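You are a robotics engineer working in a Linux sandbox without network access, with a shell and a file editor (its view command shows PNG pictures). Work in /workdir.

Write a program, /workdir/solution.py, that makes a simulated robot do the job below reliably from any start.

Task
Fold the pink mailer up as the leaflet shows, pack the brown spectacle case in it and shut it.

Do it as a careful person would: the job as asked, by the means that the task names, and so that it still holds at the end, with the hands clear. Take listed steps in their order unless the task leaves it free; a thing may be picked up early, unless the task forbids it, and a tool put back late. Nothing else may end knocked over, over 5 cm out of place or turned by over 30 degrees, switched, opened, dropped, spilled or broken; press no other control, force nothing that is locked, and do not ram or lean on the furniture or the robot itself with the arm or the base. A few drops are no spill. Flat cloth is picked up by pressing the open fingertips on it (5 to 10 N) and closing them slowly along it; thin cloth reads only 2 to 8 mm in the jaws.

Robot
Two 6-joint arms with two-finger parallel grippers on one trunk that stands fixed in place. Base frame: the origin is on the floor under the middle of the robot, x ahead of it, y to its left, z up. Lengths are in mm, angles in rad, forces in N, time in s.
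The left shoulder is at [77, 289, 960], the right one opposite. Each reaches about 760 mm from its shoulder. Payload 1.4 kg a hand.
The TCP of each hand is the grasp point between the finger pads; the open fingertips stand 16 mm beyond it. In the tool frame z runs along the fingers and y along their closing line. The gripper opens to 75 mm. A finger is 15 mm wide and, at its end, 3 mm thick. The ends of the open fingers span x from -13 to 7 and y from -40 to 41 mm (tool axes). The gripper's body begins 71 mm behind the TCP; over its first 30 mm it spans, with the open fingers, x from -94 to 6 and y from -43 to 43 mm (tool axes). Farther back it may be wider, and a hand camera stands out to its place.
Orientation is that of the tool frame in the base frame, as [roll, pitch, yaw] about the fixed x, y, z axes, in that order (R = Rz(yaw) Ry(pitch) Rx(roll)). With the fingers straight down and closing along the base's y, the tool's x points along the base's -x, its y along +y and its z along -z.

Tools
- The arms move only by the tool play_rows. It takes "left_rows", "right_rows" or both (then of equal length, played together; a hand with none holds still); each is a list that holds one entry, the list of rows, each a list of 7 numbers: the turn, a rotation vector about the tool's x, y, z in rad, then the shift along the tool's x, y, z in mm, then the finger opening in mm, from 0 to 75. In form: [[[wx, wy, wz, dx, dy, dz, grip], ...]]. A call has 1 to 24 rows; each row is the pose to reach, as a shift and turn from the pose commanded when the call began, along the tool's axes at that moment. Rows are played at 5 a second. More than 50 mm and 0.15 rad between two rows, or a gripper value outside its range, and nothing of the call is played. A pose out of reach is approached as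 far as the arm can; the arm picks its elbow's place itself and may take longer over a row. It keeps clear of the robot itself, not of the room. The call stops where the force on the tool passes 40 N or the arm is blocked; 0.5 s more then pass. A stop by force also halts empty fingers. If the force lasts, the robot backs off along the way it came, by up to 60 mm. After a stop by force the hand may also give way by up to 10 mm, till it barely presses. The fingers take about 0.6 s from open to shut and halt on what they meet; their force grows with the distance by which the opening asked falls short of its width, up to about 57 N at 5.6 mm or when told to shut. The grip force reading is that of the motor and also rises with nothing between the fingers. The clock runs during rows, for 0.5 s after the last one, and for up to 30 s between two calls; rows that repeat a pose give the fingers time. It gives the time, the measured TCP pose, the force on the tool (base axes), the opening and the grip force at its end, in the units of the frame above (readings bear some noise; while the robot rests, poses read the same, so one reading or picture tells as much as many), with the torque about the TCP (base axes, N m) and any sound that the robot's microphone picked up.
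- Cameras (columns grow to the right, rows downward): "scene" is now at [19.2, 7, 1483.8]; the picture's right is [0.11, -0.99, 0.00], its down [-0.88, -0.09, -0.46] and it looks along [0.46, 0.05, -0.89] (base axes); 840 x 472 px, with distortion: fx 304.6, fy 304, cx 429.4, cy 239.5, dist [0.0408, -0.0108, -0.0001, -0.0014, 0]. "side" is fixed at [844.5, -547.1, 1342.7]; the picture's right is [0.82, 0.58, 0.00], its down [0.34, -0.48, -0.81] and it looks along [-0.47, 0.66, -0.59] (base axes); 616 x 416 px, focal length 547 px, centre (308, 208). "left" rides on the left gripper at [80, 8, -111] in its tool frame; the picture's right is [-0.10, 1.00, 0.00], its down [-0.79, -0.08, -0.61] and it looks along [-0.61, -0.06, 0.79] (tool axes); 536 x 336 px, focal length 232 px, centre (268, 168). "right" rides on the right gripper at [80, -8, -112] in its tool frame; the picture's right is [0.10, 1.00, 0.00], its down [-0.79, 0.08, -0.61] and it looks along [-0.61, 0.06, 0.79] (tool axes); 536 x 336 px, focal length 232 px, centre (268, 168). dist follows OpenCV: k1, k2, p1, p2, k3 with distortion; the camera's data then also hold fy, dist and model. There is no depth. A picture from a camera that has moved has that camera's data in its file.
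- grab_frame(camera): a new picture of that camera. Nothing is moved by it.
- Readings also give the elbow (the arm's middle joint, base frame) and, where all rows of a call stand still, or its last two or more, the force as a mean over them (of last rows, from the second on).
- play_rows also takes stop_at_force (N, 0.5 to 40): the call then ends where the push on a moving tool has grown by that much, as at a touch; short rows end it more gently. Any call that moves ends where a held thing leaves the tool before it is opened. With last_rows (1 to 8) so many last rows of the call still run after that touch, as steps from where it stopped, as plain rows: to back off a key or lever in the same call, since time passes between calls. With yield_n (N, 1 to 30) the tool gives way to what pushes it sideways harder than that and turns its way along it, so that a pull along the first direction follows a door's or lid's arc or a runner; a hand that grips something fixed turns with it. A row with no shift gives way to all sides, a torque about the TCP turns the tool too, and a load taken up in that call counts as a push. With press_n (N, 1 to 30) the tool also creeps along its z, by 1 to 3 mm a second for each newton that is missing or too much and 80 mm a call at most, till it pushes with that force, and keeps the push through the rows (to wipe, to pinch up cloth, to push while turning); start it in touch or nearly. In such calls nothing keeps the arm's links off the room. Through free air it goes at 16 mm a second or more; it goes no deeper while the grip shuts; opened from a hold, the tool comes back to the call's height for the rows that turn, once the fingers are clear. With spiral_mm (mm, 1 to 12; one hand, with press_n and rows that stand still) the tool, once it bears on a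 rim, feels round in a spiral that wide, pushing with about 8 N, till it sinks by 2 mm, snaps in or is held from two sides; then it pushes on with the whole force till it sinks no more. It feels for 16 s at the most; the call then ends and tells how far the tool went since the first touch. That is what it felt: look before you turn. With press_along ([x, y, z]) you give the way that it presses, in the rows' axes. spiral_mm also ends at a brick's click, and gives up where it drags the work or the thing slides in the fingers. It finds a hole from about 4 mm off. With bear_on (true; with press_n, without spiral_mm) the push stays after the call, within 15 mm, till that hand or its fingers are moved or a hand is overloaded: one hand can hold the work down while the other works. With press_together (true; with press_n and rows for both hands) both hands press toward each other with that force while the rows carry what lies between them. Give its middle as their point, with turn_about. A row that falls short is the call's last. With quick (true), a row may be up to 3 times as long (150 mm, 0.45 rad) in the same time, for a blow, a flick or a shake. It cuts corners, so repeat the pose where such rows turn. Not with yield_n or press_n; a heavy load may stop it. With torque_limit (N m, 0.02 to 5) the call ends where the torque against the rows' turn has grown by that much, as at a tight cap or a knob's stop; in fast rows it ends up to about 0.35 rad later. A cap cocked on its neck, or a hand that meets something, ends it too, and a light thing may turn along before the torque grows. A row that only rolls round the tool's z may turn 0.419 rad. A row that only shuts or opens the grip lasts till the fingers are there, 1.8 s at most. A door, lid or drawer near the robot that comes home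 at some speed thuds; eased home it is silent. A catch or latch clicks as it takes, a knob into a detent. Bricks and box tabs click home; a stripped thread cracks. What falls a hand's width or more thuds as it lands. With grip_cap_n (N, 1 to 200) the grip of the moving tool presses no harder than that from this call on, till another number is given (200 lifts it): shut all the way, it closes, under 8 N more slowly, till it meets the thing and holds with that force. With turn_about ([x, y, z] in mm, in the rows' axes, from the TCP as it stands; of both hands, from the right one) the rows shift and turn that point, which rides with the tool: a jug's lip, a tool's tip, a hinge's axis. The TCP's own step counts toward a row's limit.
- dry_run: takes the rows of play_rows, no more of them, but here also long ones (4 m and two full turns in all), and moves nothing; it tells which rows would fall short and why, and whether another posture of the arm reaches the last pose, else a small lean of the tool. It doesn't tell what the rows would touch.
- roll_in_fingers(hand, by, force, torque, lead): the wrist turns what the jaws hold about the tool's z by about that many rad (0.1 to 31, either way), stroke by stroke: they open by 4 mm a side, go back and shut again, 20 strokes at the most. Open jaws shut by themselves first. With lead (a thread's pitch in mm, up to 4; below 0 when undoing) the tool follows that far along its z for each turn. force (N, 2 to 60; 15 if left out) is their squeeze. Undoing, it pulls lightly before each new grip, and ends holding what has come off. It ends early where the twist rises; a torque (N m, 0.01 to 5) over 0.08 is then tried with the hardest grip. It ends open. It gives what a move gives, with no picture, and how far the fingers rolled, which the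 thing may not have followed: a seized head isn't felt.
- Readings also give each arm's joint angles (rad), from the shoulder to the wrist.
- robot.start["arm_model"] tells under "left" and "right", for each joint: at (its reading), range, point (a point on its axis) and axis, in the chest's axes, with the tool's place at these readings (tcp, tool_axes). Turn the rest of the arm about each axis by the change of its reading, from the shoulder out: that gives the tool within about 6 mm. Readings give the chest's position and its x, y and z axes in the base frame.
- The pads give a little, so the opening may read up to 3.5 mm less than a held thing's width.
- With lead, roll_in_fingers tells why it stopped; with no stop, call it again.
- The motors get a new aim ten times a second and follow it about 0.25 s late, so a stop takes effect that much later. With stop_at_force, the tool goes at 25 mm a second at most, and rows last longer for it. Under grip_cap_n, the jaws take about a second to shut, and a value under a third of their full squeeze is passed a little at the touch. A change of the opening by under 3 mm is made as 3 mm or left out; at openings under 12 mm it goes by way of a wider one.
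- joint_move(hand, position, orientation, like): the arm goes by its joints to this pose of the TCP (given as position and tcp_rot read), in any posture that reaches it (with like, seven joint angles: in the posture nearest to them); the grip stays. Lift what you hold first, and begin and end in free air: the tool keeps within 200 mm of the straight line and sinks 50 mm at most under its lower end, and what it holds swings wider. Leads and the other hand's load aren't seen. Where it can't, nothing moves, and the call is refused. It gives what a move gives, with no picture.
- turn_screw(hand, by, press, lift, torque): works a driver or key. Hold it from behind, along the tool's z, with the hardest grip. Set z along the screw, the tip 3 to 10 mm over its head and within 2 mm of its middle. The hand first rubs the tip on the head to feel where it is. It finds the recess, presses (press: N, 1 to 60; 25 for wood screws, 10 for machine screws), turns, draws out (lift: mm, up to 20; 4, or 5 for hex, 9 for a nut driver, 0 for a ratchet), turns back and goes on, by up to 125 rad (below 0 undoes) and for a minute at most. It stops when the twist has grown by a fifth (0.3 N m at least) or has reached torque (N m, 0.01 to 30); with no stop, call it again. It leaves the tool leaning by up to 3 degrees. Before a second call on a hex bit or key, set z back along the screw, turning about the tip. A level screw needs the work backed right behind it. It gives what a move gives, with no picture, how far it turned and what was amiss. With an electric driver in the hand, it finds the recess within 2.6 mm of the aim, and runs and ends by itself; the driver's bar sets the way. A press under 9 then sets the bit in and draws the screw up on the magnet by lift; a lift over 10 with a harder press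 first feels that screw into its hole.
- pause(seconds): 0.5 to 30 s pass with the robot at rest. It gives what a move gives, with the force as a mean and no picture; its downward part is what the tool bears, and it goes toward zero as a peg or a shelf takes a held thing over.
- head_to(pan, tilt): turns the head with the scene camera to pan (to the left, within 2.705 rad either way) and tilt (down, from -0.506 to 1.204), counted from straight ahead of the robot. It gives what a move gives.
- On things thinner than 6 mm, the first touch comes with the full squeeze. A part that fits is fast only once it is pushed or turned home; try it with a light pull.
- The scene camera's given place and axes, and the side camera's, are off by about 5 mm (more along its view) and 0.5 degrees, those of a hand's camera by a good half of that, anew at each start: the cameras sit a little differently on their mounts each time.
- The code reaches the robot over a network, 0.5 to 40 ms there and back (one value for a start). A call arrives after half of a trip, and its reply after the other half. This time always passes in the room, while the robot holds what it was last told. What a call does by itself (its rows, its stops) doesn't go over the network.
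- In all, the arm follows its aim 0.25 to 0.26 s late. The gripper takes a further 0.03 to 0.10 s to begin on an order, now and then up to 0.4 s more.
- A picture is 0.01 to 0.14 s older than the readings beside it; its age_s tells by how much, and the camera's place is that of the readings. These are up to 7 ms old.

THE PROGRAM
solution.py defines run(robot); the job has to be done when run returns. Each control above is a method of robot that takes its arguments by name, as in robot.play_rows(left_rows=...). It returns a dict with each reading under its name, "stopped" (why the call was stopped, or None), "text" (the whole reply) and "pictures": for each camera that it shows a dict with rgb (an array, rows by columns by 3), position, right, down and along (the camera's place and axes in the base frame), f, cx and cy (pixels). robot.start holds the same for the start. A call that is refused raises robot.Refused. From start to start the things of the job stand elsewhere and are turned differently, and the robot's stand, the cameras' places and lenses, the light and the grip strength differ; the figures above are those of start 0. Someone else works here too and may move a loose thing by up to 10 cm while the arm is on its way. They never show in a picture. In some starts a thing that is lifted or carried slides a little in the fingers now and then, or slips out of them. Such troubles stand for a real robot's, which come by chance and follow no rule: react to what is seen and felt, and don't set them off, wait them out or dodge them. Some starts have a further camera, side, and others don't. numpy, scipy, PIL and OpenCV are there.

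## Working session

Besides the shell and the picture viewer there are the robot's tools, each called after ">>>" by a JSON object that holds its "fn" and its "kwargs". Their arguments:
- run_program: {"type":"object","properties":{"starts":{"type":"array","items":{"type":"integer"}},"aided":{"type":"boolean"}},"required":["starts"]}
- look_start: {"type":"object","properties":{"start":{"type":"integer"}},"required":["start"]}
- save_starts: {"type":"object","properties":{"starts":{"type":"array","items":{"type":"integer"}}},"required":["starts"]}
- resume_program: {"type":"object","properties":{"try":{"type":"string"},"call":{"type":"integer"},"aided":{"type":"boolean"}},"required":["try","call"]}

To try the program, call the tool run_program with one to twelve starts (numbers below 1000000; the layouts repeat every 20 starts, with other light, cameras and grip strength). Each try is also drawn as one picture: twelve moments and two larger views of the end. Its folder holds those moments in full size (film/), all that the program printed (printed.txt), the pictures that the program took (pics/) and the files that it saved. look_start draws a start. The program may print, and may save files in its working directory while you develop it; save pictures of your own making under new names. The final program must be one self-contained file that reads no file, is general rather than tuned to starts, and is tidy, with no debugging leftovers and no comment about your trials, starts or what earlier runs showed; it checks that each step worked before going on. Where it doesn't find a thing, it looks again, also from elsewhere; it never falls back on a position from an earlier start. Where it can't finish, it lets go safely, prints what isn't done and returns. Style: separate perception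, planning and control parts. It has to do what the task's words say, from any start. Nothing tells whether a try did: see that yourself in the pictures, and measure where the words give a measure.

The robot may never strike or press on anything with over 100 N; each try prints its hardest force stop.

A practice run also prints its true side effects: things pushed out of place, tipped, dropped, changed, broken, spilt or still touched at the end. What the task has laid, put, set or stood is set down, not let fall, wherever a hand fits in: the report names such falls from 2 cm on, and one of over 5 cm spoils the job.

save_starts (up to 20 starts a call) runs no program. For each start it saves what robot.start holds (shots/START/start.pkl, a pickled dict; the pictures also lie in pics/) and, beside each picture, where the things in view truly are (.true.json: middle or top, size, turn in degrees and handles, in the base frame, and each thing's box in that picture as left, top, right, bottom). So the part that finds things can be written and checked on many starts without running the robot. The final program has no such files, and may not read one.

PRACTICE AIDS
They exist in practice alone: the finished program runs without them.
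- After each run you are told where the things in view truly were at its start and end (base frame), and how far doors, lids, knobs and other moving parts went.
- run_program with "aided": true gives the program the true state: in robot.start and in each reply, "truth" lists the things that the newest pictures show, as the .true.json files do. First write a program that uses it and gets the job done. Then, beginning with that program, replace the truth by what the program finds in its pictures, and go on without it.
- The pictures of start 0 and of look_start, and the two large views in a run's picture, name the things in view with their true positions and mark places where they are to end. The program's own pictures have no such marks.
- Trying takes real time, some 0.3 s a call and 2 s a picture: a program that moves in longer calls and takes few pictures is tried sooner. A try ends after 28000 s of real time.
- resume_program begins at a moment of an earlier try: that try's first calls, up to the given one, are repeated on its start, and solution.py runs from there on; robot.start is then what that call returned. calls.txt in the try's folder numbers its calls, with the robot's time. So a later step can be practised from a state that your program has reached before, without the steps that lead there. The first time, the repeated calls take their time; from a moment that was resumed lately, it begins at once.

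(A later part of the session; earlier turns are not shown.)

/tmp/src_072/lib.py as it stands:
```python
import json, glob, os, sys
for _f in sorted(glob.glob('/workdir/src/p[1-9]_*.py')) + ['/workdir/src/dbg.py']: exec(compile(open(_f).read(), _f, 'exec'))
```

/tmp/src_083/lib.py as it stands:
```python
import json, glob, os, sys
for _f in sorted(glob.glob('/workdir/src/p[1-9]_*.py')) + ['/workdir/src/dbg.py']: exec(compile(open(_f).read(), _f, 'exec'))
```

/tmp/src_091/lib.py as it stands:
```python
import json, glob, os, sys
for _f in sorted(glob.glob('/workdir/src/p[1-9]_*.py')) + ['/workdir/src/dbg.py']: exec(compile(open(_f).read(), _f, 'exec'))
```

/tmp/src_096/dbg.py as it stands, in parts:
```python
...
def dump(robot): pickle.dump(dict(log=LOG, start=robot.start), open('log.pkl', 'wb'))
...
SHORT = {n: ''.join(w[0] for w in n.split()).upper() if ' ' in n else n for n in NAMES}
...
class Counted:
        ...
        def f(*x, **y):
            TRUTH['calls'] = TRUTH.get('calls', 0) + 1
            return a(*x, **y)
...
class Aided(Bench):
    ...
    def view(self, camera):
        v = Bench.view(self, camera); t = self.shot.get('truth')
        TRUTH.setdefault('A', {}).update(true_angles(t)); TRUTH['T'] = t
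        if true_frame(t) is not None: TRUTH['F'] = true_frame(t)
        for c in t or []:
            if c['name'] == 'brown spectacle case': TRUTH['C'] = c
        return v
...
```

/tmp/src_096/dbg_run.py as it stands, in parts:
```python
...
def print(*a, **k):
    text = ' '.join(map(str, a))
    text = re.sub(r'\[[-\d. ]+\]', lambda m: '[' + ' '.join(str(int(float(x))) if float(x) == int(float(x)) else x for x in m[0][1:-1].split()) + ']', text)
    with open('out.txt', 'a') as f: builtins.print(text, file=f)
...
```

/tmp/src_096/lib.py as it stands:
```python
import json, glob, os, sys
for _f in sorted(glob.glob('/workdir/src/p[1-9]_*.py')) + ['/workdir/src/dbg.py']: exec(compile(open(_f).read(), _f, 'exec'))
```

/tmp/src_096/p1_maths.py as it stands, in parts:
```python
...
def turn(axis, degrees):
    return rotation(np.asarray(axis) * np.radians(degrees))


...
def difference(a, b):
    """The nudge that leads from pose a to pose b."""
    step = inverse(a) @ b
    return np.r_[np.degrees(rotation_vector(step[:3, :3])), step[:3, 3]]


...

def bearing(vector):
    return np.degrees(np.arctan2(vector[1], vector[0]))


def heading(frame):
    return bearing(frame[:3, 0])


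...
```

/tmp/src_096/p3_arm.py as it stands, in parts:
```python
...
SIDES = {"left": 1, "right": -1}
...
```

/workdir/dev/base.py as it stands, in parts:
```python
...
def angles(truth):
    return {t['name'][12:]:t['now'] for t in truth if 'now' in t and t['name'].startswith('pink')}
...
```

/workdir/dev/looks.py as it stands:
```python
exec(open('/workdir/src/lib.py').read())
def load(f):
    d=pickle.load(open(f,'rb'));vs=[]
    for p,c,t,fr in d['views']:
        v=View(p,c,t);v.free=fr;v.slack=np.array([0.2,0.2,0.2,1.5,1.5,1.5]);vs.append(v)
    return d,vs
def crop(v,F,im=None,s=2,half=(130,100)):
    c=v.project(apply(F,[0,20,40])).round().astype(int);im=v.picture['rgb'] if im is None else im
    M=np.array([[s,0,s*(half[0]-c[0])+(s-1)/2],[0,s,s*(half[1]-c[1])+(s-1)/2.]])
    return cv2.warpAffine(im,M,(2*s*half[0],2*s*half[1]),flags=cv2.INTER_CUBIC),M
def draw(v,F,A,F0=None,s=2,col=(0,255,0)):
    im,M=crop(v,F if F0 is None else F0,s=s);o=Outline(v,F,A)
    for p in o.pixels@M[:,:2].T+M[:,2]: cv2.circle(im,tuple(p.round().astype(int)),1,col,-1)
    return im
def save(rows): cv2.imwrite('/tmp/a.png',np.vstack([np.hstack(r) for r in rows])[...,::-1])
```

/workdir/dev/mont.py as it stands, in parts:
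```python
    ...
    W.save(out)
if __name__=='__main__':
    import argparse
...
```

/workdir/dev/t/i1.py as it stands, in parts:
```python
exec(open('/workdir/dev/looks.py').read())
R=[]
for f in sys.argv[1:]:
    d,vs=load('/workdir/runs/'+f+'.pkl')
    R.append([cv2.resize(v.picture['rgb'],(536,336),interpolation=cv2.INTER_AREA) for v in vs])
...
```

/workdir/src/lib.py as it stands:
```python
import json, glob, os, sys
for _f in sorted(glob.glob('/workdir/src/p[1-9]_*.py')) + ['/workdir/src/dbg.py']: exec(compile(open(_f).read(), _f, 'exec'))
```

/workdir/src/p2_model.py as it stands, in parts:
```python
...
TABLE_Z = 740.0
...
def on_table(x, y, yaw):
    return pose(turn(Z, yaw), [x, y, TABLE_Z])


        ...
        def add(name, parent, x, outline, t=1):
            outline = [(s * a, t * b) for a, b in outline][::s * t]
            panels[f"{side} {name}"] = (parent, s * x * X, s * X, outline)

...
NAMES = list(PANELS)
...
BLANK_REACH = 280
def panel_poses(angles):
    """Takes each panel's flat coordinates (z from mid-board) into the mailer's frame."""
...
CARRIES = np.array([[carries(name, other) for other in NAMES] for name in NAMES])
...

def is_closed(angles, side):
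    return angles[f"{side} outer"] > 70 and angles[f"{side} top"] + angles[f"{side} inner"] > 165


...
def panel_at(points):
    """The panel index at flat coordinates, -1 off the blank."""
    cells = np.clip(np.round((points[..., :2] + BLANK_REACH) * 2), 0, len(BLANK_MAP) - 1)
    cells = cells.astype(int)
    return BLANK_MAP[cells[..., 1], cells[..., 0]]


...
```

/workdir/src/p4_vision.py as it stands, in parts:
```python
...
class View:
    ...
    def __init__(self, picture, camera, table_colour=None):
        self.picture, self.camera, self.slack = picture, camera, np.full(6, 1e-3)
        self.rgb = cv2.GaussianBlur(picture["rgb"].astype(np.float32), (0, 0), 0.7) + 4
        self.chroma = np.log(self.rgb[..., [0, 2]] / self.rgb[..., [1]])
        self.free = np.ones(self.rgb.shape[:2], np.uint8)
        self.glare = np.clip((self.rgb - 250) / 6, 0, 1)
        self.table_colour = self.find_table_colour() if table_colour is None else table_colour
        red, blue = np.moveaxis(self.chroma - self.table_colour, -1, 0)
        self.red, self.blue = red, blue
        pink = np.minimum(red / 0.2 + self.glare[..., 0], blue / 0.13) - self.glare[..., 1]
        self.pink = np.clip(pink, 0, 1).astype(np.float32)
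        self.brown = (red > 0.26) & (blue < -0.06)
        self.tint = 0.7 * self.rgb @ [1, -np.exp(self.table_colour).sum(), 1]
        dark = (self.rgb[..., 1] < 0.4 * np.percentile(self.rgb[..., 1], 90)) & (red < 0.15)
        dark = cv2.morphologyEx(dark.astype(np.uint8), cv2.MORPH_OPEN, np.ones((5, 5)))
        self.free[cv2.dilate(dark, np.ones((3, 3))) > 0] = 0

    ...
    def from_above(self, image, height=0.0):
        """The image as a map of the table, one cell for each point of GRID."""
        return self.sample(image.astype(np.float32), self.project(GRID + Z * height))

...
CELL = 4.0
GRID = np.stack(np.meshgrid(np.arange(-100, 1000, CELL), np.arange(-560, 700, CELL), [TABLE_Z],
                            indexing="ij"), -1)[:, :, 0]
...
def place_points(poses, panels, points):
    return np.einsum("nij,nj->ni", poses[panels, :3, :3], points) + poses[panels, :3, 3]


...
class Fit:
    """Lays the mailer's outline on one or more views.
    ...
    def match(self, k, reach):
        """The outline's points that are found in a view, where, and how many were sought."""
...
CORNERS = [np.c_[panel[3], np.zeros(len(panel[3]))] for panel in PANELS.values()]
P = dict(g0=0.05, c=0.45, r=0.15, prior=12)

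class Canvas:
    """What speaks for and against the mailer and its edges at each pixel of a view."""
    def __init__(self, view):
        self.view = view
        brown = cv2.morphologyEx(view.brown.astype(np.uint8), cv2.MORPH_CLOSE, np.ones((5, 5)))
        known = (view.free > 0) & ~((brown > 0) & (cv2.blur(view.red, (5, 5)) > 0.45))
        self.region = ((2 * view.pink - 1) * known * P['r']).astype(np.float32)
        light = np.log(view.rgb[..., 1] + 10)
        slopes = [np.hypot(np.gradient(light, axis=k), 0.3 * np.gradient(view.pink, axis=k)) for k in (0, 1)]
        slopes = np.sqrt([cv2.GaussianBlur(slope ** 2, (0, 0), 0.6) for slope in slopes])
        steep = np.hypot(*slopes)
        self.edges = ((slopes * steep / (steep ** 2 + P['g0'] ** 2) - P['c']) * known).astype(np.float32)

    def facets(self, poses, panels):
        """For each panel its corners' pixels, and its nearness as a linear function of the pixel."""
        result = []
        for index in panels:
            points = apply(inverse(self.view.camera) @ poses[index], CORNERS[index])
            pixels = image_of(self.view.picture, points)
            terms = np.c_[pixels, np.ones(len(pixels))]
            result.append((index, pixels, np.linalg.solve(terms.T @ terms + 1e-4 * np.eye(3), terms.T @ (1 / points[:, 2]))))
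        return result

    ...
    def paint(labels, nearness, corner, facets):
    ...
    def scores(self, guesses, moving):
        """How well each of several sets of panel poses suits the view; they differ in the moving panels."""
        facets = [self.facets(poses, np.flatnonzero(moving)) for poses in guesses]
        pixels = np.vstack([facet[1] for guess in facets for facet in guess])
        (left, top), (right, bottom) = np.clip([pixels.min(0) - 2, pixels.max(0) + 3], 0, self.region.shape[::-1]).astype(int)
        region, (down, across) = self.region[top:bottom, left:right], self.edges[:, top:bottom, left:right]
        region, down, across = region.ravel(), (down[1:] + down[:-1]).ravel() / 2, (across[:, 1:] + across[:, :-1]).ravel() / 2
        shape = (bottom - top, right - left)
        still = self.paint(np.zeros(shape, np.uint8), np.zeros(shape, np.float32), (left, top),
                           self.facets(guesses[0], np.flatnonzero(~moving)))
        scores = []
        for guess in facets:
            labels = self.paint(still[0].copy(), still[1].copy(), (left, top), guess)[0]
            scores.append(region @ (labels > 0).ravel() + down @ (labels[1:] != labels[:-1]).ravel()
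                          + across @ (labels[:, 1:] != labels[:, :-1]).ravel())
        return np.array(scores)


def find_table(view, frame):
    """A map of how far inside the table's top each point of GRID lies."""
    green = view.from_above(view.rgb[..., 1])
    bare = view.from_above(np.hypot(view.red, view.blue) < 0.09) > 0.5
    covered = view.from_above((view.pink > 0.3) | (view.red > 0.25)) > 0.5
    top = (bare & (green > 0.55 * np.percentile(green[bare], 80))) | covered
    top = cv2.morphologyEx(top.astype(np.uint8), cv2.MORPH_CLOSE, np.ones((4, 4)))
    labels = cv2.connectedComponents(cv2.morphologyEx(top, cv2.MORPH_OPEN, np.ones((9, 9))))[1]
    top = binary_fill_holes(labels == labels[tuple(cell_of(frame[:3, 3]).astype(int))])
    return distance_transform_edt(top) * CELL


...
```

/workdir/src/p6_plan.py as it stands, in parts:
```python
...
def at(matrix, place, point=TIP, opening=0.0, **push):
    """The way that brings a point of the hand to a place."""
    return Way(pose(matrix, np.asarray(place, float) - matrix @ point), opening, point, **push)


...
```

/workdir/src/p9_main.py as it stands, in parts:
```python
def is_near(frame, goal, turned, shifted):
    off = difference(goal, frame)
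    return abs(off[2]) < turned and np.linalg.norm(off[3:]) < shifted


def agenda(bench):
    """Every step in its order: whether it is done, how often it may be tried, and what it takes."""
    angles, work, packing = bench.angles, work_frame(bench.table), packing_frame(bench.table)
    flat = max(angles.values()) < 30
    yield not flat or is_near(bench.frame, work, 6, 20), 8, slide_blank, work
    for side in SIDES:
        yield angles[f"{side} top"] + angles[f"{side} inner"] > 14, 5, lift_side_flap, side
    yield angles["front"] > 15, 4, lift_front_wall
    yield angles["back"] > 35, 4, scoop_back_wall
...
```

View /tmp/a.png

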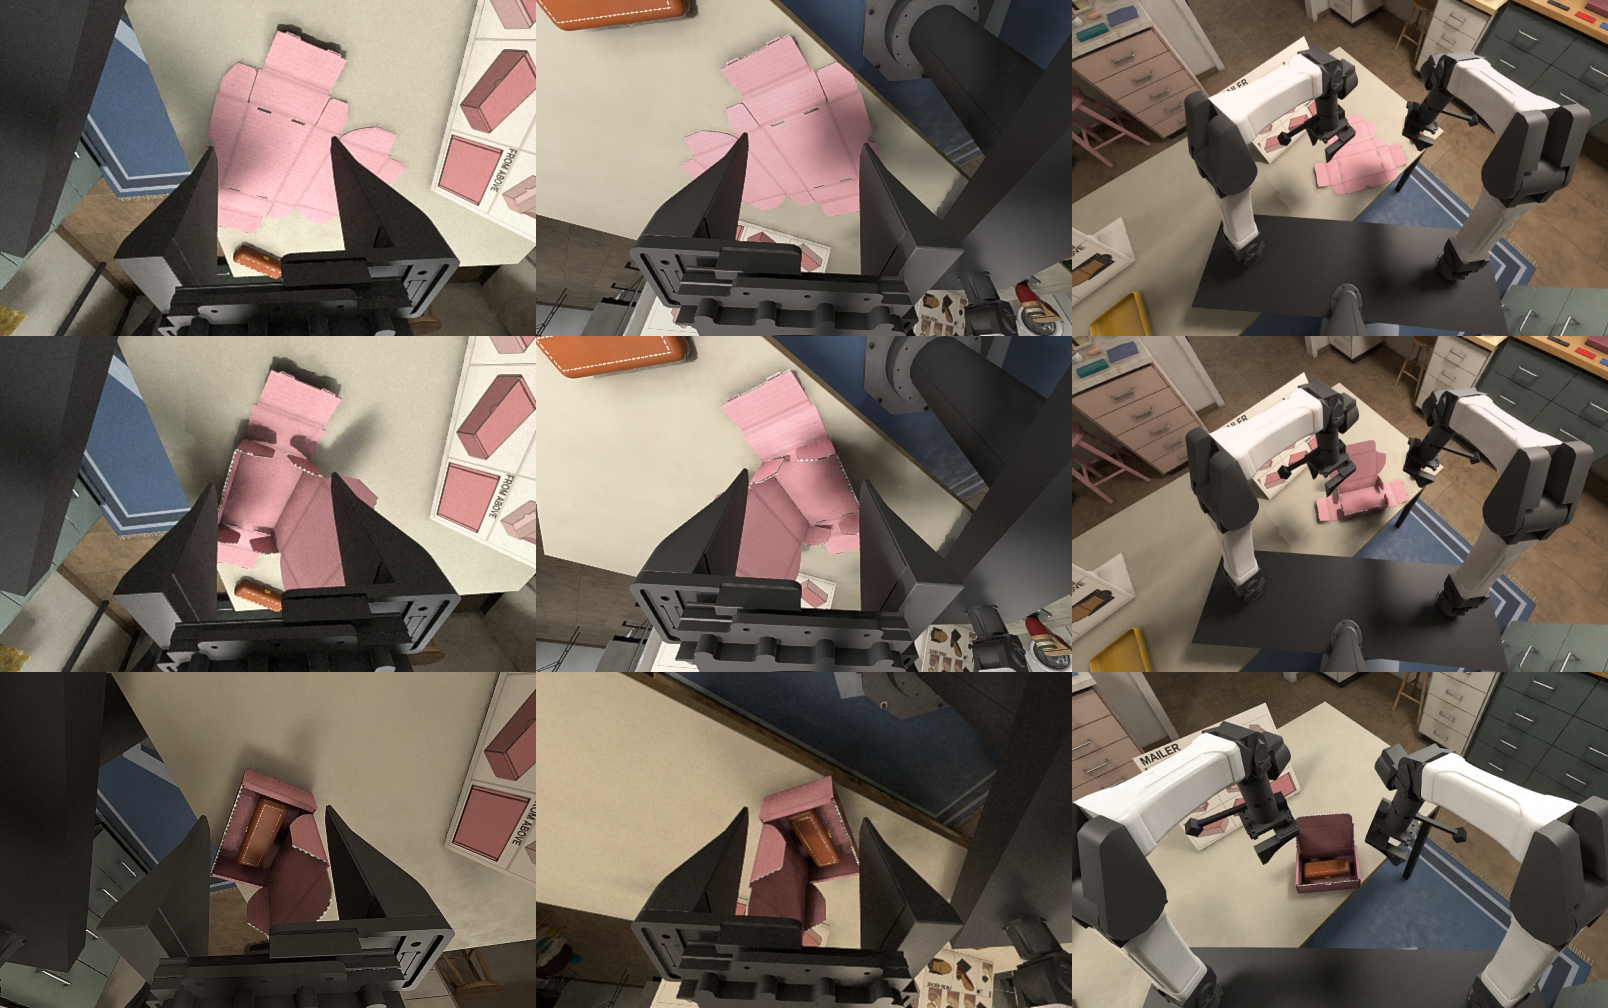

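```bash
cd /workdir/src; python3 - <<'E'
s=open('p4_vision.py').read()
new='''def surface_points():
    """Evenly spread points of the flat blank, and their panels."""
    span = np.arange(-BLANK_REACH, BLANK_REACH, CELL) + 1
    points = np.array(list(product(span, span, [0])))
    panels = panel_at(points)
    return points[panels >= 0], panels[panels >= 0]


SURFACE_POINT, SURFACE_PANEL = surface_points()


def sweep_table(canvases, angles, yaws, layer=25):
    """The frame, anywhere on the table, at which the most of the mailer shows pink in all views."""
    points = place_points(panel_poses(angles), SURFACE_PANEL, SURFACE_POINT)
    levels = np.round(points[:, 2] / layer)
    maps = {level: sum(canvas.view.from_above(np.minimum(canvas.region, 2 * canvas.region), level * layer)
                       for canvas in canvases) for level in np.unique(levels)}
    best = (-np.inf, None)
    for yaw in yaws:
        cells, score = np.round((points @ turn(Z, yaw).T)[:, :2] / CELL).astype(int), 0
        for level, pink in maps.items():
            size = np.abs(cells[levels == level]).max(0)
            shape = np.zeros(2 * size + 1, np.float32)
            np.add.at(shape, tuple((cells[levels == level] + size).T), 1)
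            score = score + cv2.filter2D(pink, -1, shape, borderType=cv2.BORDER_CONSTANT)
        if score.max() > best[0]:
            best = (score.max(), on_table(*GRID[np.unravel_index(score.argmax(), score.shape)][:2], yaw))
    return best[1]


def fold_options(angles, wide):
    """List after list of other values for some of the angles, each made from their latest values."""
    def span(name, step, low, high, reach):
        values = np.arange(low, high + 1, step) if wide else angles[name] + np.linspace(-reach, reach, 13)
        return [{name: value} for value in values]

    if wide:
        yield [{"back": back, "lid": lid} for back in range(0, 101, 11) for lid in range(0, 71, 12)] + [
            {"back": 89, "lid": lid, "tuck": 90, "left wing": 92, "right wing": 92} for lid in range(66, 91, 6)]
    for reach in (9, 3) if wide else (3,):
        yield [{"back": angles["back"] + d} for d in np.linspace(-reach, reach, 11)]
        yield [{"back": angles["back"] + d, "lid": angles["lid"] - 1.3 * d} for d in np.linspace(-2 * reach, 2 * reach, 11)]
        yield [{"lid": angles["lid"] + d} for d in np.linspace(-reach, reach, 11)]
    yield span("front", 3, 0, 120, 6)
    yield span("tuck", 4, -12, 150, 8)
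    for side in SIDES:
        if wide:
            yield [roll(side, outer, bend) for outer in range(0, 91, 10) for bend in range(0, 181, 15)]
        for reach in (12, 6) if wide else (6,):
            for a, b in ((1, 0), (1, -2), (0, 1)):
                yield [roll(side, angles[f"{side} outer"] + a * d, bend_of(angles, side) + b * d)
                       for d in np.linspace(-reach, reach, 9)]
        yield span(f"{side} wing", 4, -12, 170, 8)
        for ear in ("front ear", "back ear"):
            yield span(f"{side} {ear}", 4, -72, 150, 8)


class Shape:
    """The mailer's frame and angles that suit the views best, sought from a guess at both."""

    def __init__(self, canvases, frame, angles):
        self.canvases, self.former, self.angles = canvases, angles, dict(angles)
        views = [canvas.view for canvas in canvases]
        self.frame = Fit(views, frame, angles, [0.01, 0.01, 4, 12, 12, 0.01]).frame
        for wide in (True, True, False):
            for options in fold_options(self.angles, wide):
                self.choose(options)
            self.fit = Fit(views, self.frame, self.angles, [0.01, 0.01, 2, 6, 6, 0.01],
                           dict.fromkeys(self.angles, 4), (8, 4, 2.5) if wide else (4, 2.5))
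            self.frame = self.fit.frame
        self.score = self.scores([self.angles], CARRIES[0])[0]

    def scores(self, guesses, moving):
        poses = [self.frame @ panel_poses(angles) for angles in guesses]
        changes = np.array([[angles[name] - was for name, was in self.former.items()] for angles in guesses])
        sunk = [TABLE_Z - place_points(each, CORNER_PANEL, CORNER_POINT)[:, 2].min() for each in poses]
        return (sum(canvas.scores(poses, moving) for canvas in self.canvases)
                - P['prior'] * np.log1p((changes / 8) ** 2).sum(1) - 10 * np.maximum(sunk, 0))

    def choose(self, options):
        guesses = [dict(self.angles)] + [{**self.angles, **option} for option in options]
        moving = CARRIES[[NAMES.index(name) for name in options[-1]]].any(0)
        self.angles.update(guesses[self.scores(guesses, moving).argmax()])


def find_mailer(views, frame, angles):
    """The mailer's shape where it was thought to be, or elsewhere if it suits the views better there."""
    canvases = [Canvas(view) for view in views]
    best = Shape(canvases, frame, angles)
    elsewhere = sweep_table(canvases, angles, heading(frame) + np.arange(-40, 41, 8))
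    if not is_near(elsewhere, best.frame, 7, 15):
        best = max(best, Shape(canvases, elsewhere, angles), key=lambda shape: shape.score)
    best.elsewhere = elsewhere
    return best


def find_table('''
s=s.replace("def find_table(view",new+"view",1)
s=s.replace("P = dict(g0=0.05, c=0.45, r=0.15, prior=12)","CORNER_POINT = np.vstack(CORNERS)\nCORNER_PANEL = np.repeat(range(len(CORNERS)), [len(corners) for corners in CORNERS])\nP = dict(g0=0.05, c=0.45, r=0.15, prior=3)")
open('p4_vision.py','w').write(s)
s=open('p9_main.py').read()
i=s.index('def agenda');near=s[:i];open('p9_main.py','w').write('\n'+s[i:])
s=open('p1_maths.py').read()
s=s.replace("def bearing(",near.strip()+"\n\n\ndef bearing(");open('p1_maths.py','w').write(s)
s=open('p2_model.py').read()
s=s.replace('''def is_closed(angles, side):
    return angles[f"{side} outer"] > 70 and angles[f"{side} top"] + angles[f"{side} inner"] > 165
''','''def bend_of(angles, side):
    """The angle between a side's outer and inner wall, which its two close creases share."""
    return angles[f"{side} top"] + angles[f"{side} inner"]


def roll(side, outer, bend):
    top = np.interp(bend, [25, 55, 95], [0, 50, 88])
    return {f"{side} outer": outer, f"{side} top": top, f"{side} inner": bend - top}


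def is_closed(angles, side):
    return angles[f"{side} outer"] > 70 and bend_of(angles, side) > 165
''');open('p2_model.py','w').write(s)
E
cd ..; cat > dev/ev.py <<'E'
exec(open('/workdir/dev/looks.py').read())
import glob,os
from multiprocessing import Pool
cv2.setNumThreads(1)
def red(A):
    B={k:v for k,v in A.items() if 'top' not in k}
    for s in SIDES: B[s+' inner']=bend_of(A,s)
    return B
def one(f):
    try: d,vs=load(f)
    except Exception as e: return None
    t=time.time();F0,A0=d['before'];S=find_mailer(vs,F0,A0)
    return dict(f=f[14:-4],t=time.time()-t,dF=difference(d['frame'],S.frame)[2:5],moved=difference(F0,d['frame'])[2:5],A=red(d['angles']),A0=red(A0),E=red(S.angles),G=red(S.fit.angles),share=S.fit.share,score=S.score,sw=difference(d['frame'],S.elsewhere)[2:5])
def show(r,th=7):
    bad={k:v for k,v in r['A'].items() if abs(v-r['E'][k])>th*(1.6 if 'ear' in k or 'wing' in k else 1)}
    if bad or np.abs(r['dF']*[2,1,1]).max()>2.5 or th<7: print(r['f'].replace('_start','s').replace('/look','.'),f"{r['t']:.0f}s",'mv',r['moved'].round().astype(int),'dF',r['dF'].round().astype(int),f"{r['share']:.2f} {r['score']:.0f}",' '.join(f"{SHORT[k]} {r['A0'][k]:.0f}>{v:.0f}:{r['E'][k]:.0f}" for k,v in bad.items()),flush=True)
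if __name__=='__main__':
    fs=[]
    for a in sys.argv[1:]:
        if '=' in a: k,v=a.split('=');P[k]=float(v)
        else: fs+=sorted(glob.glob('/workdir/runs/'+a+'.pkl'))
    R=[]
    for r in Pool(2).imap(one,fs):
        if r: R.append(r);P.get('quiet') or show(r,P.get('th',7))
    pickle.dump(R,open('/tmp/ev.pkl','wb'))
    print(len(R),'t',np.mean([r['t'] for r in R]).round(1),'dF90',np.percentile([abs(r['dF']) for r in R],90,axis=0).round(1))
    for w in 'EG': print(w,' '.join(f"{SHORT[k]} {np.median([r[w][k]-r['A'][k] for r in R]):.0f}/{np.percentile([abs(r[w][k]-r['A'][k]) for r in R],90):.0f}" for k in R[0]['A']))
E
export OMP_NUM_THREADS=1 OPENBLAS_NUM_THREADS=1; time python3 dev/ev.py '084_start6/look*' '091*/look*' '09[2-8]*/look*'
```

```text
084s6.01 3s mv [-1 -2  1] dF [ 0  0 -1] 0.91 5582 front 0>-0:11
084s6.03 3s mv [0 1 1] dF [ 0  0 -1] 0.84 5719 front 0>0:9
084s6.14 6s mv [ -7  27 -14] dF [ 0 -3  2] 0.75 5117 LI 21>21:34 LFE 90>73:1 LBE 81>64:88 RO 26>52:44 RI 56>68:75 RFE 84>84:12 RBE 80>80:64
084s6.17 3s mv [ 0  0 -1] dF [0 1 0] 0.81 5695 LI 21>21:12
084s6.19 6s mv [ 0  0 -3] dF [0 0 0] 0.84 5809 LI 21>21:14
084s6.20 3s mv [-1  0 -2] dF [ 0  0 -1] 0.90 5779 LI 21>21:12
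084s6.21 3s mv [-18  21 -22] dF [ 0 -1  2] 0.81 5455 back 64>71:79 lid -0>-0:-8 LFE 73>70:0 LBE 86>80:92 RO 8>8:-2 RI 178>181:162 RFE 114>102:-16 RBE 80>70:52
084s6.22 3s mv [-1 -1 -4] dF [0 0 0] 0.82 5743 LO 0>0:9 LI 21>21:8
091s1.17 6s mv [-1  0  1] dF [0 0 0] 0.71 3655 LO 0>25:37 LI 21>57:38
091s1.20 3s mv [ 1 -2  1] dF [ 0  0 -1] 0.66 1535 LBE 90>90:103
091s1.21 3s mv [ 0  0 -3] dF [0 0 0] 0.67 1609 LBE 90>90:101
091s1.22 3s mv [1 3 1] dF [0 0 0] 0.72 1654 LFE 90>90:103 RI 179>179:188 RFE 90>90:107
091s1.23 3s mv [-2 -3  1] dF [0 0 0] 0.73 1844 RFE 90>90:105
091s1.24 3s mv [1 1 2] dF [ 0 -1  0] 0.55 1360 lid -1>2:17 tuck -0>33:8
091s1.25 6s mv [0 1 2] dF [ 0 -2  0] 0.69 1835 lid 2>38:89 tuck 33>33:156 LI 179>179:187 LW 94>94:119
091s1.26 3s mv [13 -5  8] dF [0 0 2] 0.62 2294 LO 90>89:98
091s1.27 6s mv [ 2 -8 51] dF [0 0 1] 0.45 1840 LFE 90>90:101 LBE 90>90:101
091s1.28 6s mv [-5 -1 80] dF [ 0 -1  0] 0.52 1528 front 91>91:81 LI 179>179:187
091s1.29 6s mv [-11   6 109] dF [ 0 -1  1] 0.53 1325 LI 179>179:98 RI 179>179:88
091s1.30 6s mv [-18  17 138] dF [ 0 -1  0] 0.69 1044 RI 179>179:87
092s1.25 5s mv [ 0 -2 -3] dF [0 0 1] 0.65 920 LI 179>179:170 LFE 90>90:132 LBE 90>90:136 RBE 90>90:137
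092s1.26 6s mv [  3   0 -97] dF [0 1 1] 0.80 2953 LI 179>179:166 LFE 90>90:107 LBE 90>90:101 RFE 90>90:109
093s1.25 3s mv [-1  4  8] dF [1 0 1] 0.54 807 back 90>90:79 lid -1>-1:20 tuck -0>36:17 LI 179>179:171
093s1.26 6s mv [  3   5 -89] dF [0 1 0] 0.82 2676 LFE 90>90:105
094s1.25 3s mv [0 4 9] dF [0 0 0] 0.45 647 lid -1>-1:89 tuck -0>35:103
095s1.26 4s mv [0 0 2] dF [-1 -1  0] 0.69 915 LBE 90>90:103
096s1.26 4s mv [-1 -2  7] dF [0 0 0] 0.58 964 LFE 90>90:108 LBE 90>90:104
096s1.27 6s mv [  4   3 -90] dF [ 0  0 -4] 0.81 2116 back 90>91:82 lid -1>50:58 LO 89>90:100
097s1.26 3s mv [ 1 -3  2] dF [ 0  0 -1] 0.68 2153 LBE 90>90:101
097s1.27 3s mv [ 4 -1  8] dF [ 0 -1  1] 0.69 1991 LFE 90>90:104 LBE 90>90:103
098s1.26 3s mv [-1 -2 -1] dF [ 0 -1 -1] 0.74 2156 LBE 90>90:103
098s1.27 3s mv [ 0 -1 -2] dF [ 0 -1  0] 0.72 2973 LW 94>94:112
098s1.28 3s mv [0 0 0] dF [0 0 1] 0.72 3003 LW 94>94:120 RW 93>93:173
52 t 4.1 dF90 [0.3 0.8 1.3]
E front 1/5 back -1/3 lid 1/7 tuck 0/6 LO 0/6 LI 0/9 LFE 1/16 LBE 0/13 LW 0/8 RO -1/4 RI 1/7 RFE 1/10 RBE 2/9 RW -1/8
G front -0/4 back -0/2 lid -0/4 tuck 0/4 LO -1/4 LI -1/8 LFE 1/16 LBE 1/13 LW -0/7 RO -1/3 RI -0/9 RFE 2/10 RBE 1/9 RW -1/5
real	1m48.889s
user	3m33.775s
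sys	0m0.485s
```

```bash
cd /workdir; cat > dev/see.py <<'E'
exec(open('/workdir/dev/looks.py').read())
R=[]
for f in sys.argv[1:]:
    m=re.match(r'(\d+)s(\d+)\.(\d+)(\w?)',f);d,vs=load(f'/workdir/runs/{m[1]}_start{m[2]}/look{m[3]}.pkl');C=[Canvas(v) for v in vs];F=d['frame']
    if m[4]=='m': R.append([crop(c.view,F,np.clip(np.dstack([128+c.region*500,(np.hypot(*(c.edges+P['c'])))*255,0*c.region]),0,255).astype(np.uint8))[0] for c in C])
    elif m[4]=='r': R.append([crop(v,F)[0] for v in vs])
    elif m[4]=='t': R.append([draw(v,F,d['angles']) for v in vs])
    else:
        S=find_mailer(vs,*d['before']);R.append([draw(v,S.frame,S.angles,F) for v in vs])
        print(f,'found',[c.scores([S.frame@panel_poses(S.angles)],CARRIES[0]).round()[0] for c in C],'true',[c.scores([F@panel_poses(d['angles'])],CARRIES[0]).round()[0] for c in C])
save(R)
E
python3 dev/see.py 094s1.25 094s1.25t 094s1.25m
```

```text
094s1.25 found [np.float32(395.0), np.float32(53.0), np.float32(235.0)] true [np.float32(418.0), np.float32(42.0), np.float32(296.0)]
```

View /tmp/a.png

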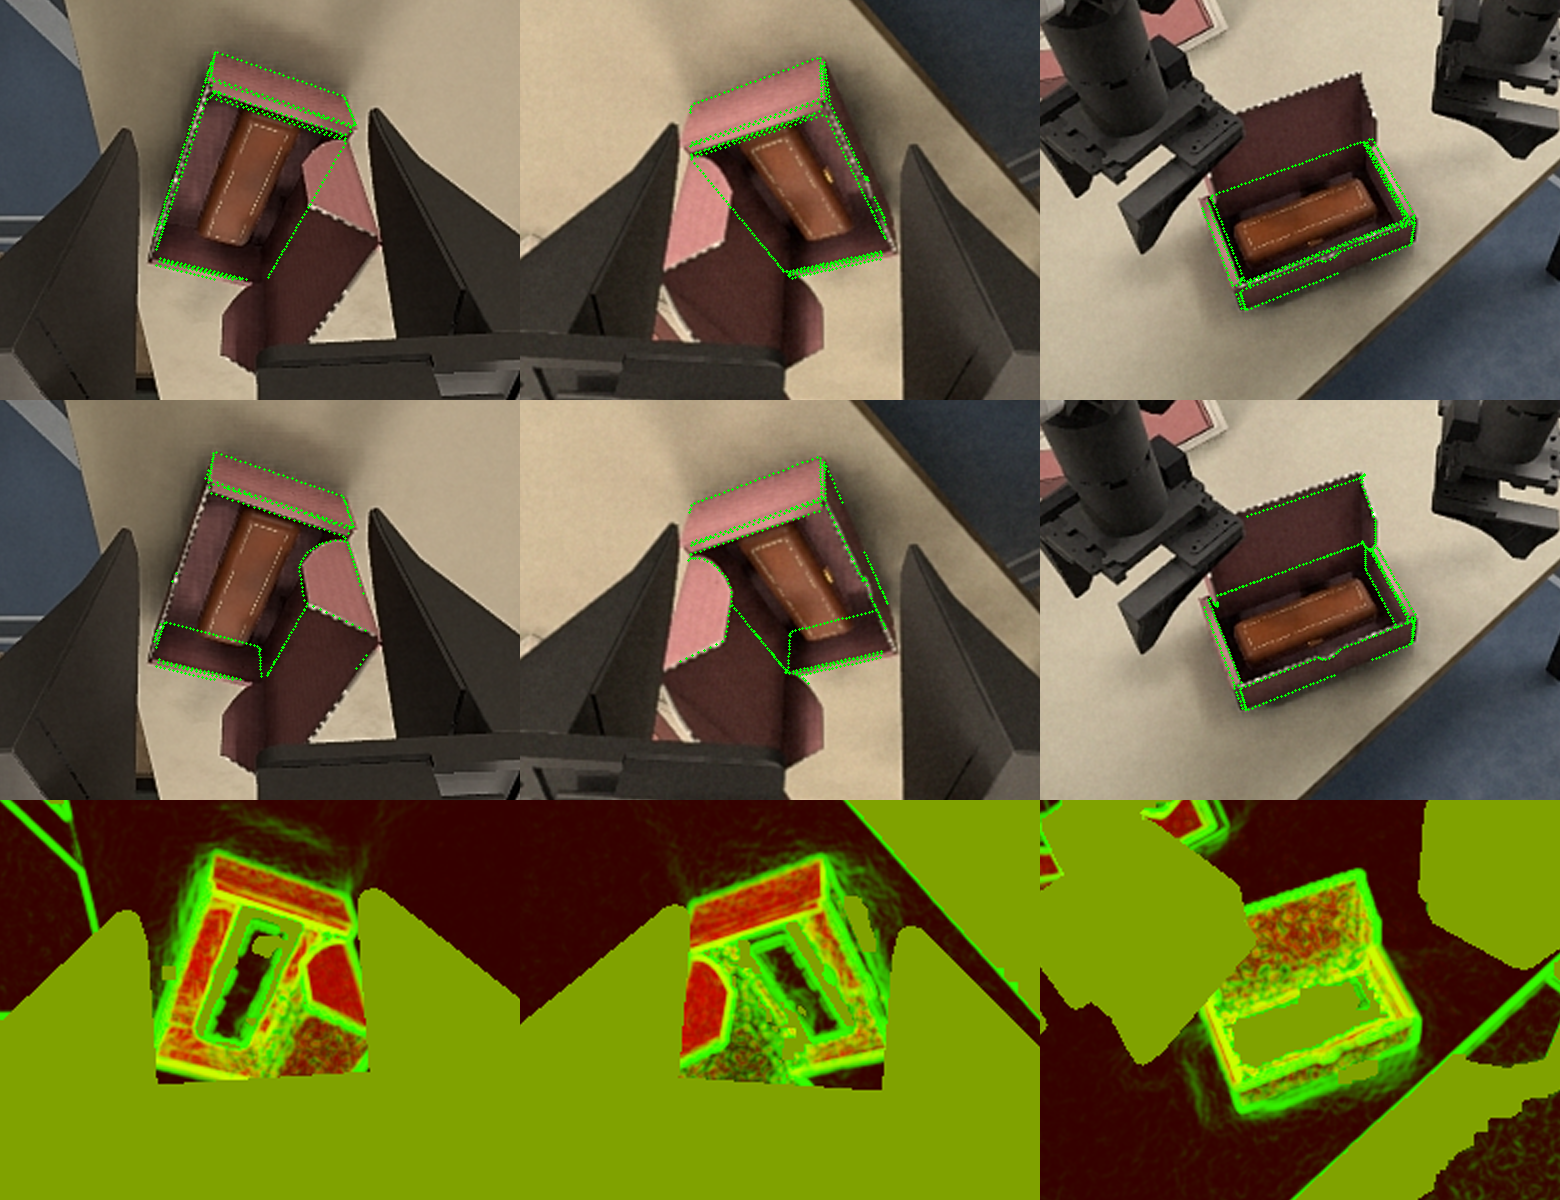

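```bash
cd /workdir; cat > dev/t/i2.py <<'E'
exec(open('/workdir/dev/looks.py').read())
import glob
fs=['094_start1/look25','091_start1/look21','084_start6/look17','099_start23/look14','049_start2/look10','049_start7/look06','083_start0/look*','098_start1/look28']
T=[]
for f in fs:
    d,vs=load(glob.glob('/workdir/runs/'+f+'.pkl')[0]);H=np.zeros((200,260,3))
    for v in vs:
        c=Canvas(v);sh=v.pink.shape
        lab=c.paint(np.zeros(sh,np.uint8),np.zeros(sh,np.float32),(0,0),c.facets(d['frame']@panel_poses(d['angles']),range(17)))[0]>0
        lab=lab.astype(np.uint8);ins=(cv2.erode(lab,np.ones((5,5)))>0)&(v.free>0);out=(cv2.dilate(lab,np.ones((7,7)))==0)&(cv2.dilate(lab,np.ones((71,71)))>0)&(v.free>0)
        for k,m in ((0,ins),(1,out)): H[...,k]+=np.histogram2d(-v.blue[m],v.red[m],(200,260),((-.5,.5),(-.3,1.)))[0]
    H=(np.clip(np.log1p(H)/5,0,1)*255).astype(np.uint8);H[::20,:,2]=120;H[:,::20,2]=120;H[100,:,2]=255;H[:,60,2]=255;T.append(cv2.resize(H,None,fx=1.5,fy=1.5))
save([T[:4],T[4:]])
E
python3 dev/t/i2.py
```

```text
(no output)
```

View /tmp/a.png

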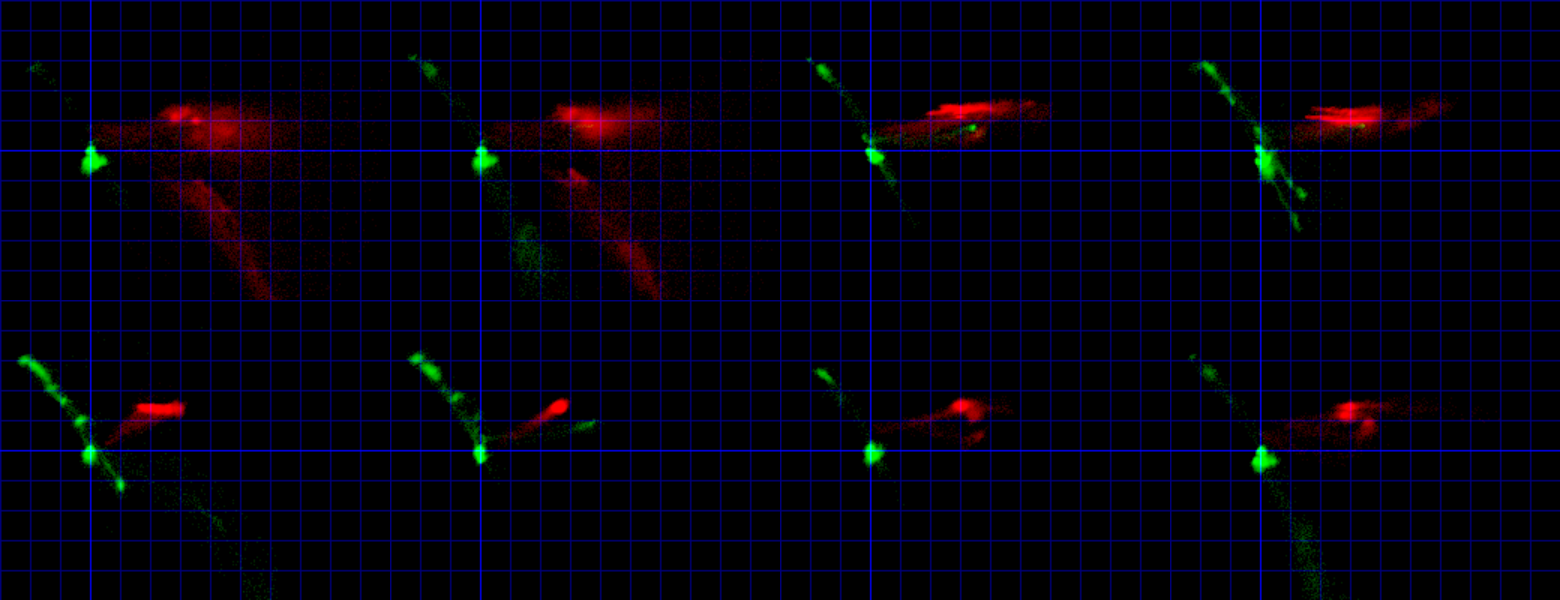

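```bash
cd /workdir/src; python3 - <<'E'
s=open('p4_vision.py').read()
s=s.replace('''        pink = np.minimum(red / 0.2 + self.glare[..., 0], blue / 0.13) - self.glare[..., 1]
        self.pink = np.clip(pink, 0, 1).astype(np.float32)
        self.brown = (red > 0.26) & (blue < -0.06)
''','''        ruddy = (red + 0.6 * blue) / 0.28
        pink = np.minimum(ruddy * (1 + self.glare[..., 0]), (blue + 0.05) / 0.08)
        self.pink = np.clip(pink - self.glare[..., 1], 0, 1).astype(np.float32)
        self.brown = (red > 0.24) & (ruddy > 0.55) & (blue < -0.05)
''')
i=s.index("        brown = cv2.morphologyEx(view.brown.astype(np.uint8), cv2.MORPH_CLOSE");j=s.index("    def facets")
s=s[:i]+'''        brown = cv2.dilate((cv2.blur(view.brown.astype(np.float32), (5, 5)) > 0.5).astype(np.uint8), np.ones((5, 5)))
        known = (view.free > 0) & (brown == 0)
        self.region = (np.clip(4 * view.pink - 2.2, -1, 1) * known * P['r']).astype(np.float32)
        light = np.log(view.rgb[..., 1] + 20)
        steps = np.array([np.hypot(np.roll(light, -1, k) - light, P['k'] * (np.roll(view.pink, -1, k) - view.pink))
                          for k in (0, 1)])
        usual = cv2.blur(np.hypot(*steps), (9, 9)) + P['g0']
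        self.edges = ((np.minimum(steps / usual, P['m']) - P['c']) * known * P['e']).astype(np.float32)

'''+s[j:]
s=s.replace("(down[1:] + down[:-1]).ravel() / 2, (across[:, 1:] + across[:, :-1]).ravel() / 2","down[:-1].ravel(), across[:, :-1].ravel()")
s=s.replace("P = dict(g0=0.05, c=0.45, r=0.15, prior=3)","P = dict(g0=0.012, c=0.7, r=0.15, prior=3, k=0.2, m=2, e=0.5)")
s=s.replace("        self.score = self.scores([self.angles], CARRIES[0])[0]","        self.score = self.scores([self.angles], CARRIES[0])[0]\n        self.scanned, self.angles = self.angles, self.fit.angles")
open('p4_vision.py','w').write(s)
E
cd ..; sed -i "s/G=red(S.fit.angles)/G=red(S.scanned)/" dev/ev.py; sed -i "s/(np.hypot(\*(c.edges+P\['c'\])))\*255/80+c.edges.max(0)*250/" dev/see.py
export OMP_NUM_THREADS=1 OPENBLAS_NUM_THREADS=1; time python3 dev/ev.py '084_start6/look*' '091*/look*' '09[2-8]*/look*'; grep -n "def packing_frame" -A8 src/p6_plan.py; cat src/chk.py | head -30
```

```text
084s6.14 6s mv [ -7  27 -14] dF [ 0 -3  2] 0.85 6064 LFE 90>73:95 LBE 81>64:94 RFE 84>84:4
084s6.16 6s mv [ -2 -77  32] dF [0 0 1] 0.80 6419 LI 21>21:7
084s6.19 3s mv [ 0  0 -3] dF [0 1 0] 0.89 6636 RI 178>178:170
084s6.21 3s mv [-18  21 -22] dF [ 0 -1  1] 0.86 6919 RI 178>181:172 RFE 114>102:0
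084s6.23 3s mv [-4 -4  9] dF [0 1 0] 0.89 6295 RI 181>182:174
084s6.24 3s mv [-3 -4  8] dF [-1  0  0] 0.89 6427 RI 182>182:173
091s1.19 3s mv [-1 -1 -4] dF [0 0 0] 0.89 3563 LI 179>179:188
091s1.22 3s mv [1 3 1] dF [ 0 -1  0] 0.88 3479 LI 179>179:188
091s1.24 3s mv [1 1 2] dF [0 0 1] 0.83 3036 LI 179>179:190 RI 179>179:190
091s1.25 3s mv [0 1 2] dF [ 0 -2 -1] 0.85 2538 lid 2>38:88 tuck 33>33:112 LI 179>179:189 RI 179>179:190
091s1.26 3s mv [13 -5  8] dF [ 0 -1 -1] 0.90 3154 RI 179>179:193
091s1.27 3s mv [ 2 -8 51] dF [ 0 -1 -1] 0.91 2274 LI 179>179:189 RI 179>179:190
091s1.28 6s mv [-5 -1 80] dF [ 0 -2 -1] 0.86 2232 lid 46>51:90 tuck 60>61:108 LI 179>179:189 RI 179>179:193 RW 93>93:81
091s1.30 6s mv [-18  17 138] dF [ 0  0 -1] 0.92 1546 tuck 61>61:69 RFE 90>90:101
092s1.25 4s mv [ 0 -2 -3] dF [ 0 -1 -1] 0.89 2876 LI 179>179:191 LBE 90>90:103
092s1.26 6s mv [  3   0 -97] dF [0 1 1] 0.80 3760 RFE 90>90:108
093s1.24 3s mv [ 0  1 -4] dF [ 0 -1  0] 0.92 3145 LI 179>179:188
093s1.25 3s mv [-1  4  8] dF [ 0 -1  0] 0.79 2705 LI 179>179:189
093s1.26 6s mv [  3   5 -89] dF [0 0 0] 0.77 2643 tuck 36>34:8 LW 94>94:70
094s1.25 3s mv [0 4 9] dF [0 0 0] 0.79 2725 LI 179>179:190
095s1.26 3s mv [0 0 2] dF [-1 -1  0] 0.89 2748 LI 179>179:188
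096s1.26 3s mv [-1 -2  7] dF [0 0 1] 0.77 2755 LI 179>179:189
096s1.27 6s mv [  4   3 -90] dF [0 1 1] 0.82 2807 LW 94>94:71
097s1.26 3s mv [ 1 -3  2] dF [ 0 -2 -1] 0.90 2750 LI 179>179:187 RI 179>179:191
097s1.27 3s mv [ 4 -1  8] dF [ 0 -1  0] 0.84 2537 lid 38>38:91 tuck 60>59:108 LI 179>179:189 LW 94>94:113 RI 179>179:190
098s1.26 3s mv [-1 -2 -1] dF [ 0 -1  1] 0.83 2770 LBE 90>90:104 RI 179>179:194
098s1.27 3s mv [ 0 -1 -2] dF [ 0 -1  0] 0.93 3619 tuck 70>96:120 LI 179>179:188 LW 94>94:120 RI 179>179:189 RBE 90>90:101 RW 93>93:169
098s1.28 3s mv [0 0 0] dF [0 0 0] 0.90 3475 LW 94>94:69 RI 179>179:190 RW 93>93:169
52 t 3.7 dF90 [0.4 1.4 1.1]
E front -1/4 back -0/2 lid -0/4 tuck 1/8 LO -1/4 LI 1/10 LFE 0/7 LBE 0/9 LW 0/6 RO -2/3 RI 0/11 RFE -0/8 RBE 0/3 RW -0/7
G front 0/4 back -1/3 lid 1/6 tuck 1/8 LO 0/7 LI 2/12 LFE 0/9 LBE 0/10 LW 0/10 RO -2/5 RI 1/14 RFE 0/9 RBE 0/5 RW -0/9
535:def packing_frame(table):
536-    """Where on the table the tray is packed and shut: near by, its lid pointing away."""
537-    footing = [(70, -35, 0), (-70, -35, 0)]
538-    for step in range(0, 150, 5):
539-        x, y = 398 + step / 4, step
540-        frame = on_table(x, y, bearing([x, y]) * 0.5 - 87)
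541-        if least_margin(table, apply(frame, footing)) > 20:
542-            return frame
543-    raise Trouble("there is no room on the table to pack the mailer")
exec(open('/workdir/src/lib.py').read())
from scipy.spatial import ConvexHull
ST0=pickle.load(open('/workdir/shots/0/start.pkl','rb'))
def box_(x,y,z): return np.array([(a,b,c) for a in x for b in y for c in z],float)
def dense(V,step=14):
    H=ConvexHull(V);P=[V]
    for a,b in {tuple(sorted((s[i],s[(i+1)%3]))) for s in H.simplices for i in range(3)}:
        n=int(np.linalg.norm(V[a]-V[b])/step)
        if n:P.append(V[a]+(V[b]-V[a])*((np.arange(n)+1)/(n+1))[:,None])
    return np.vstack(P),np.unique(H.equations.round(4),axis=0)
_c={}
def parts(side,op):
    k=(side,round(op/4))
    if k not in _c:
        y=8*SIDES[side]
        _c[k]=[dense(V) for V in(finger_corners(1,op),finger_corners(-1,op),PALM.astype(float),box_((-82,-5),(-32,32),(-90,-190)),box_((55,100),(y-22,y+22),(-84,-135)),box_((-5,55),(-20,20),(-95,-130)))]
    return _c[k]
_lk,_X=pickle.load(open('/workdir/dev/spheres.pkl','rb'));_m=(_X[:,3]>13);_lk,_X=_lk[_m],_X[_m]
def spheres(ch):
    T,P,A=ch;z=T[:3,2]
    def fr(o,x,y): x=unit(x);y=unit(y-x*(y@x));return pose(np.c_[x,y,np.cross(x,y)],o)
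    Fs=np.array([T,fr(P[5],A[4],np.cross(z,A[4])),fr(P[3],A[4],A[3]),fr(P[3],P[3]-P[2],A[3])])
    C=np.einsum('kij,kj->ki',Fs[_lk,:3,:3],_X[:,:3])+Fs[_lk,:3,3]
    return np.vstack([C,P[3],P[4],P[5],(P[4]+P[5])/2]),np.r_[_X[:,3],38,34,34,34]
def sdist(side,op,T,pts,skip=None):
    L=apply(inverse(T),pts)
    return np.min([(L@E[:,:3].T+E[:,3]).max(1) for k,(_,E) in enumerate(parts(side,op)) if k!=skip],0)
_g=np.stack(np.meshgrid(np.arange(-210,211,7.),np.arange(-110,265,7.),[0.],indexing='ij'),-1).reshape(-1,3);_l=panel_at(_g)
PP=np.vstack([_g[_l>=0],EDGE_POINT]);PL=np.r_[_l[_l>=0],EDGE_PANEL]
def check(F,ways,angles,q0=None,ignore=()):
real	1m37.983s
user	3m11.409s
sys	0m0.478s
```

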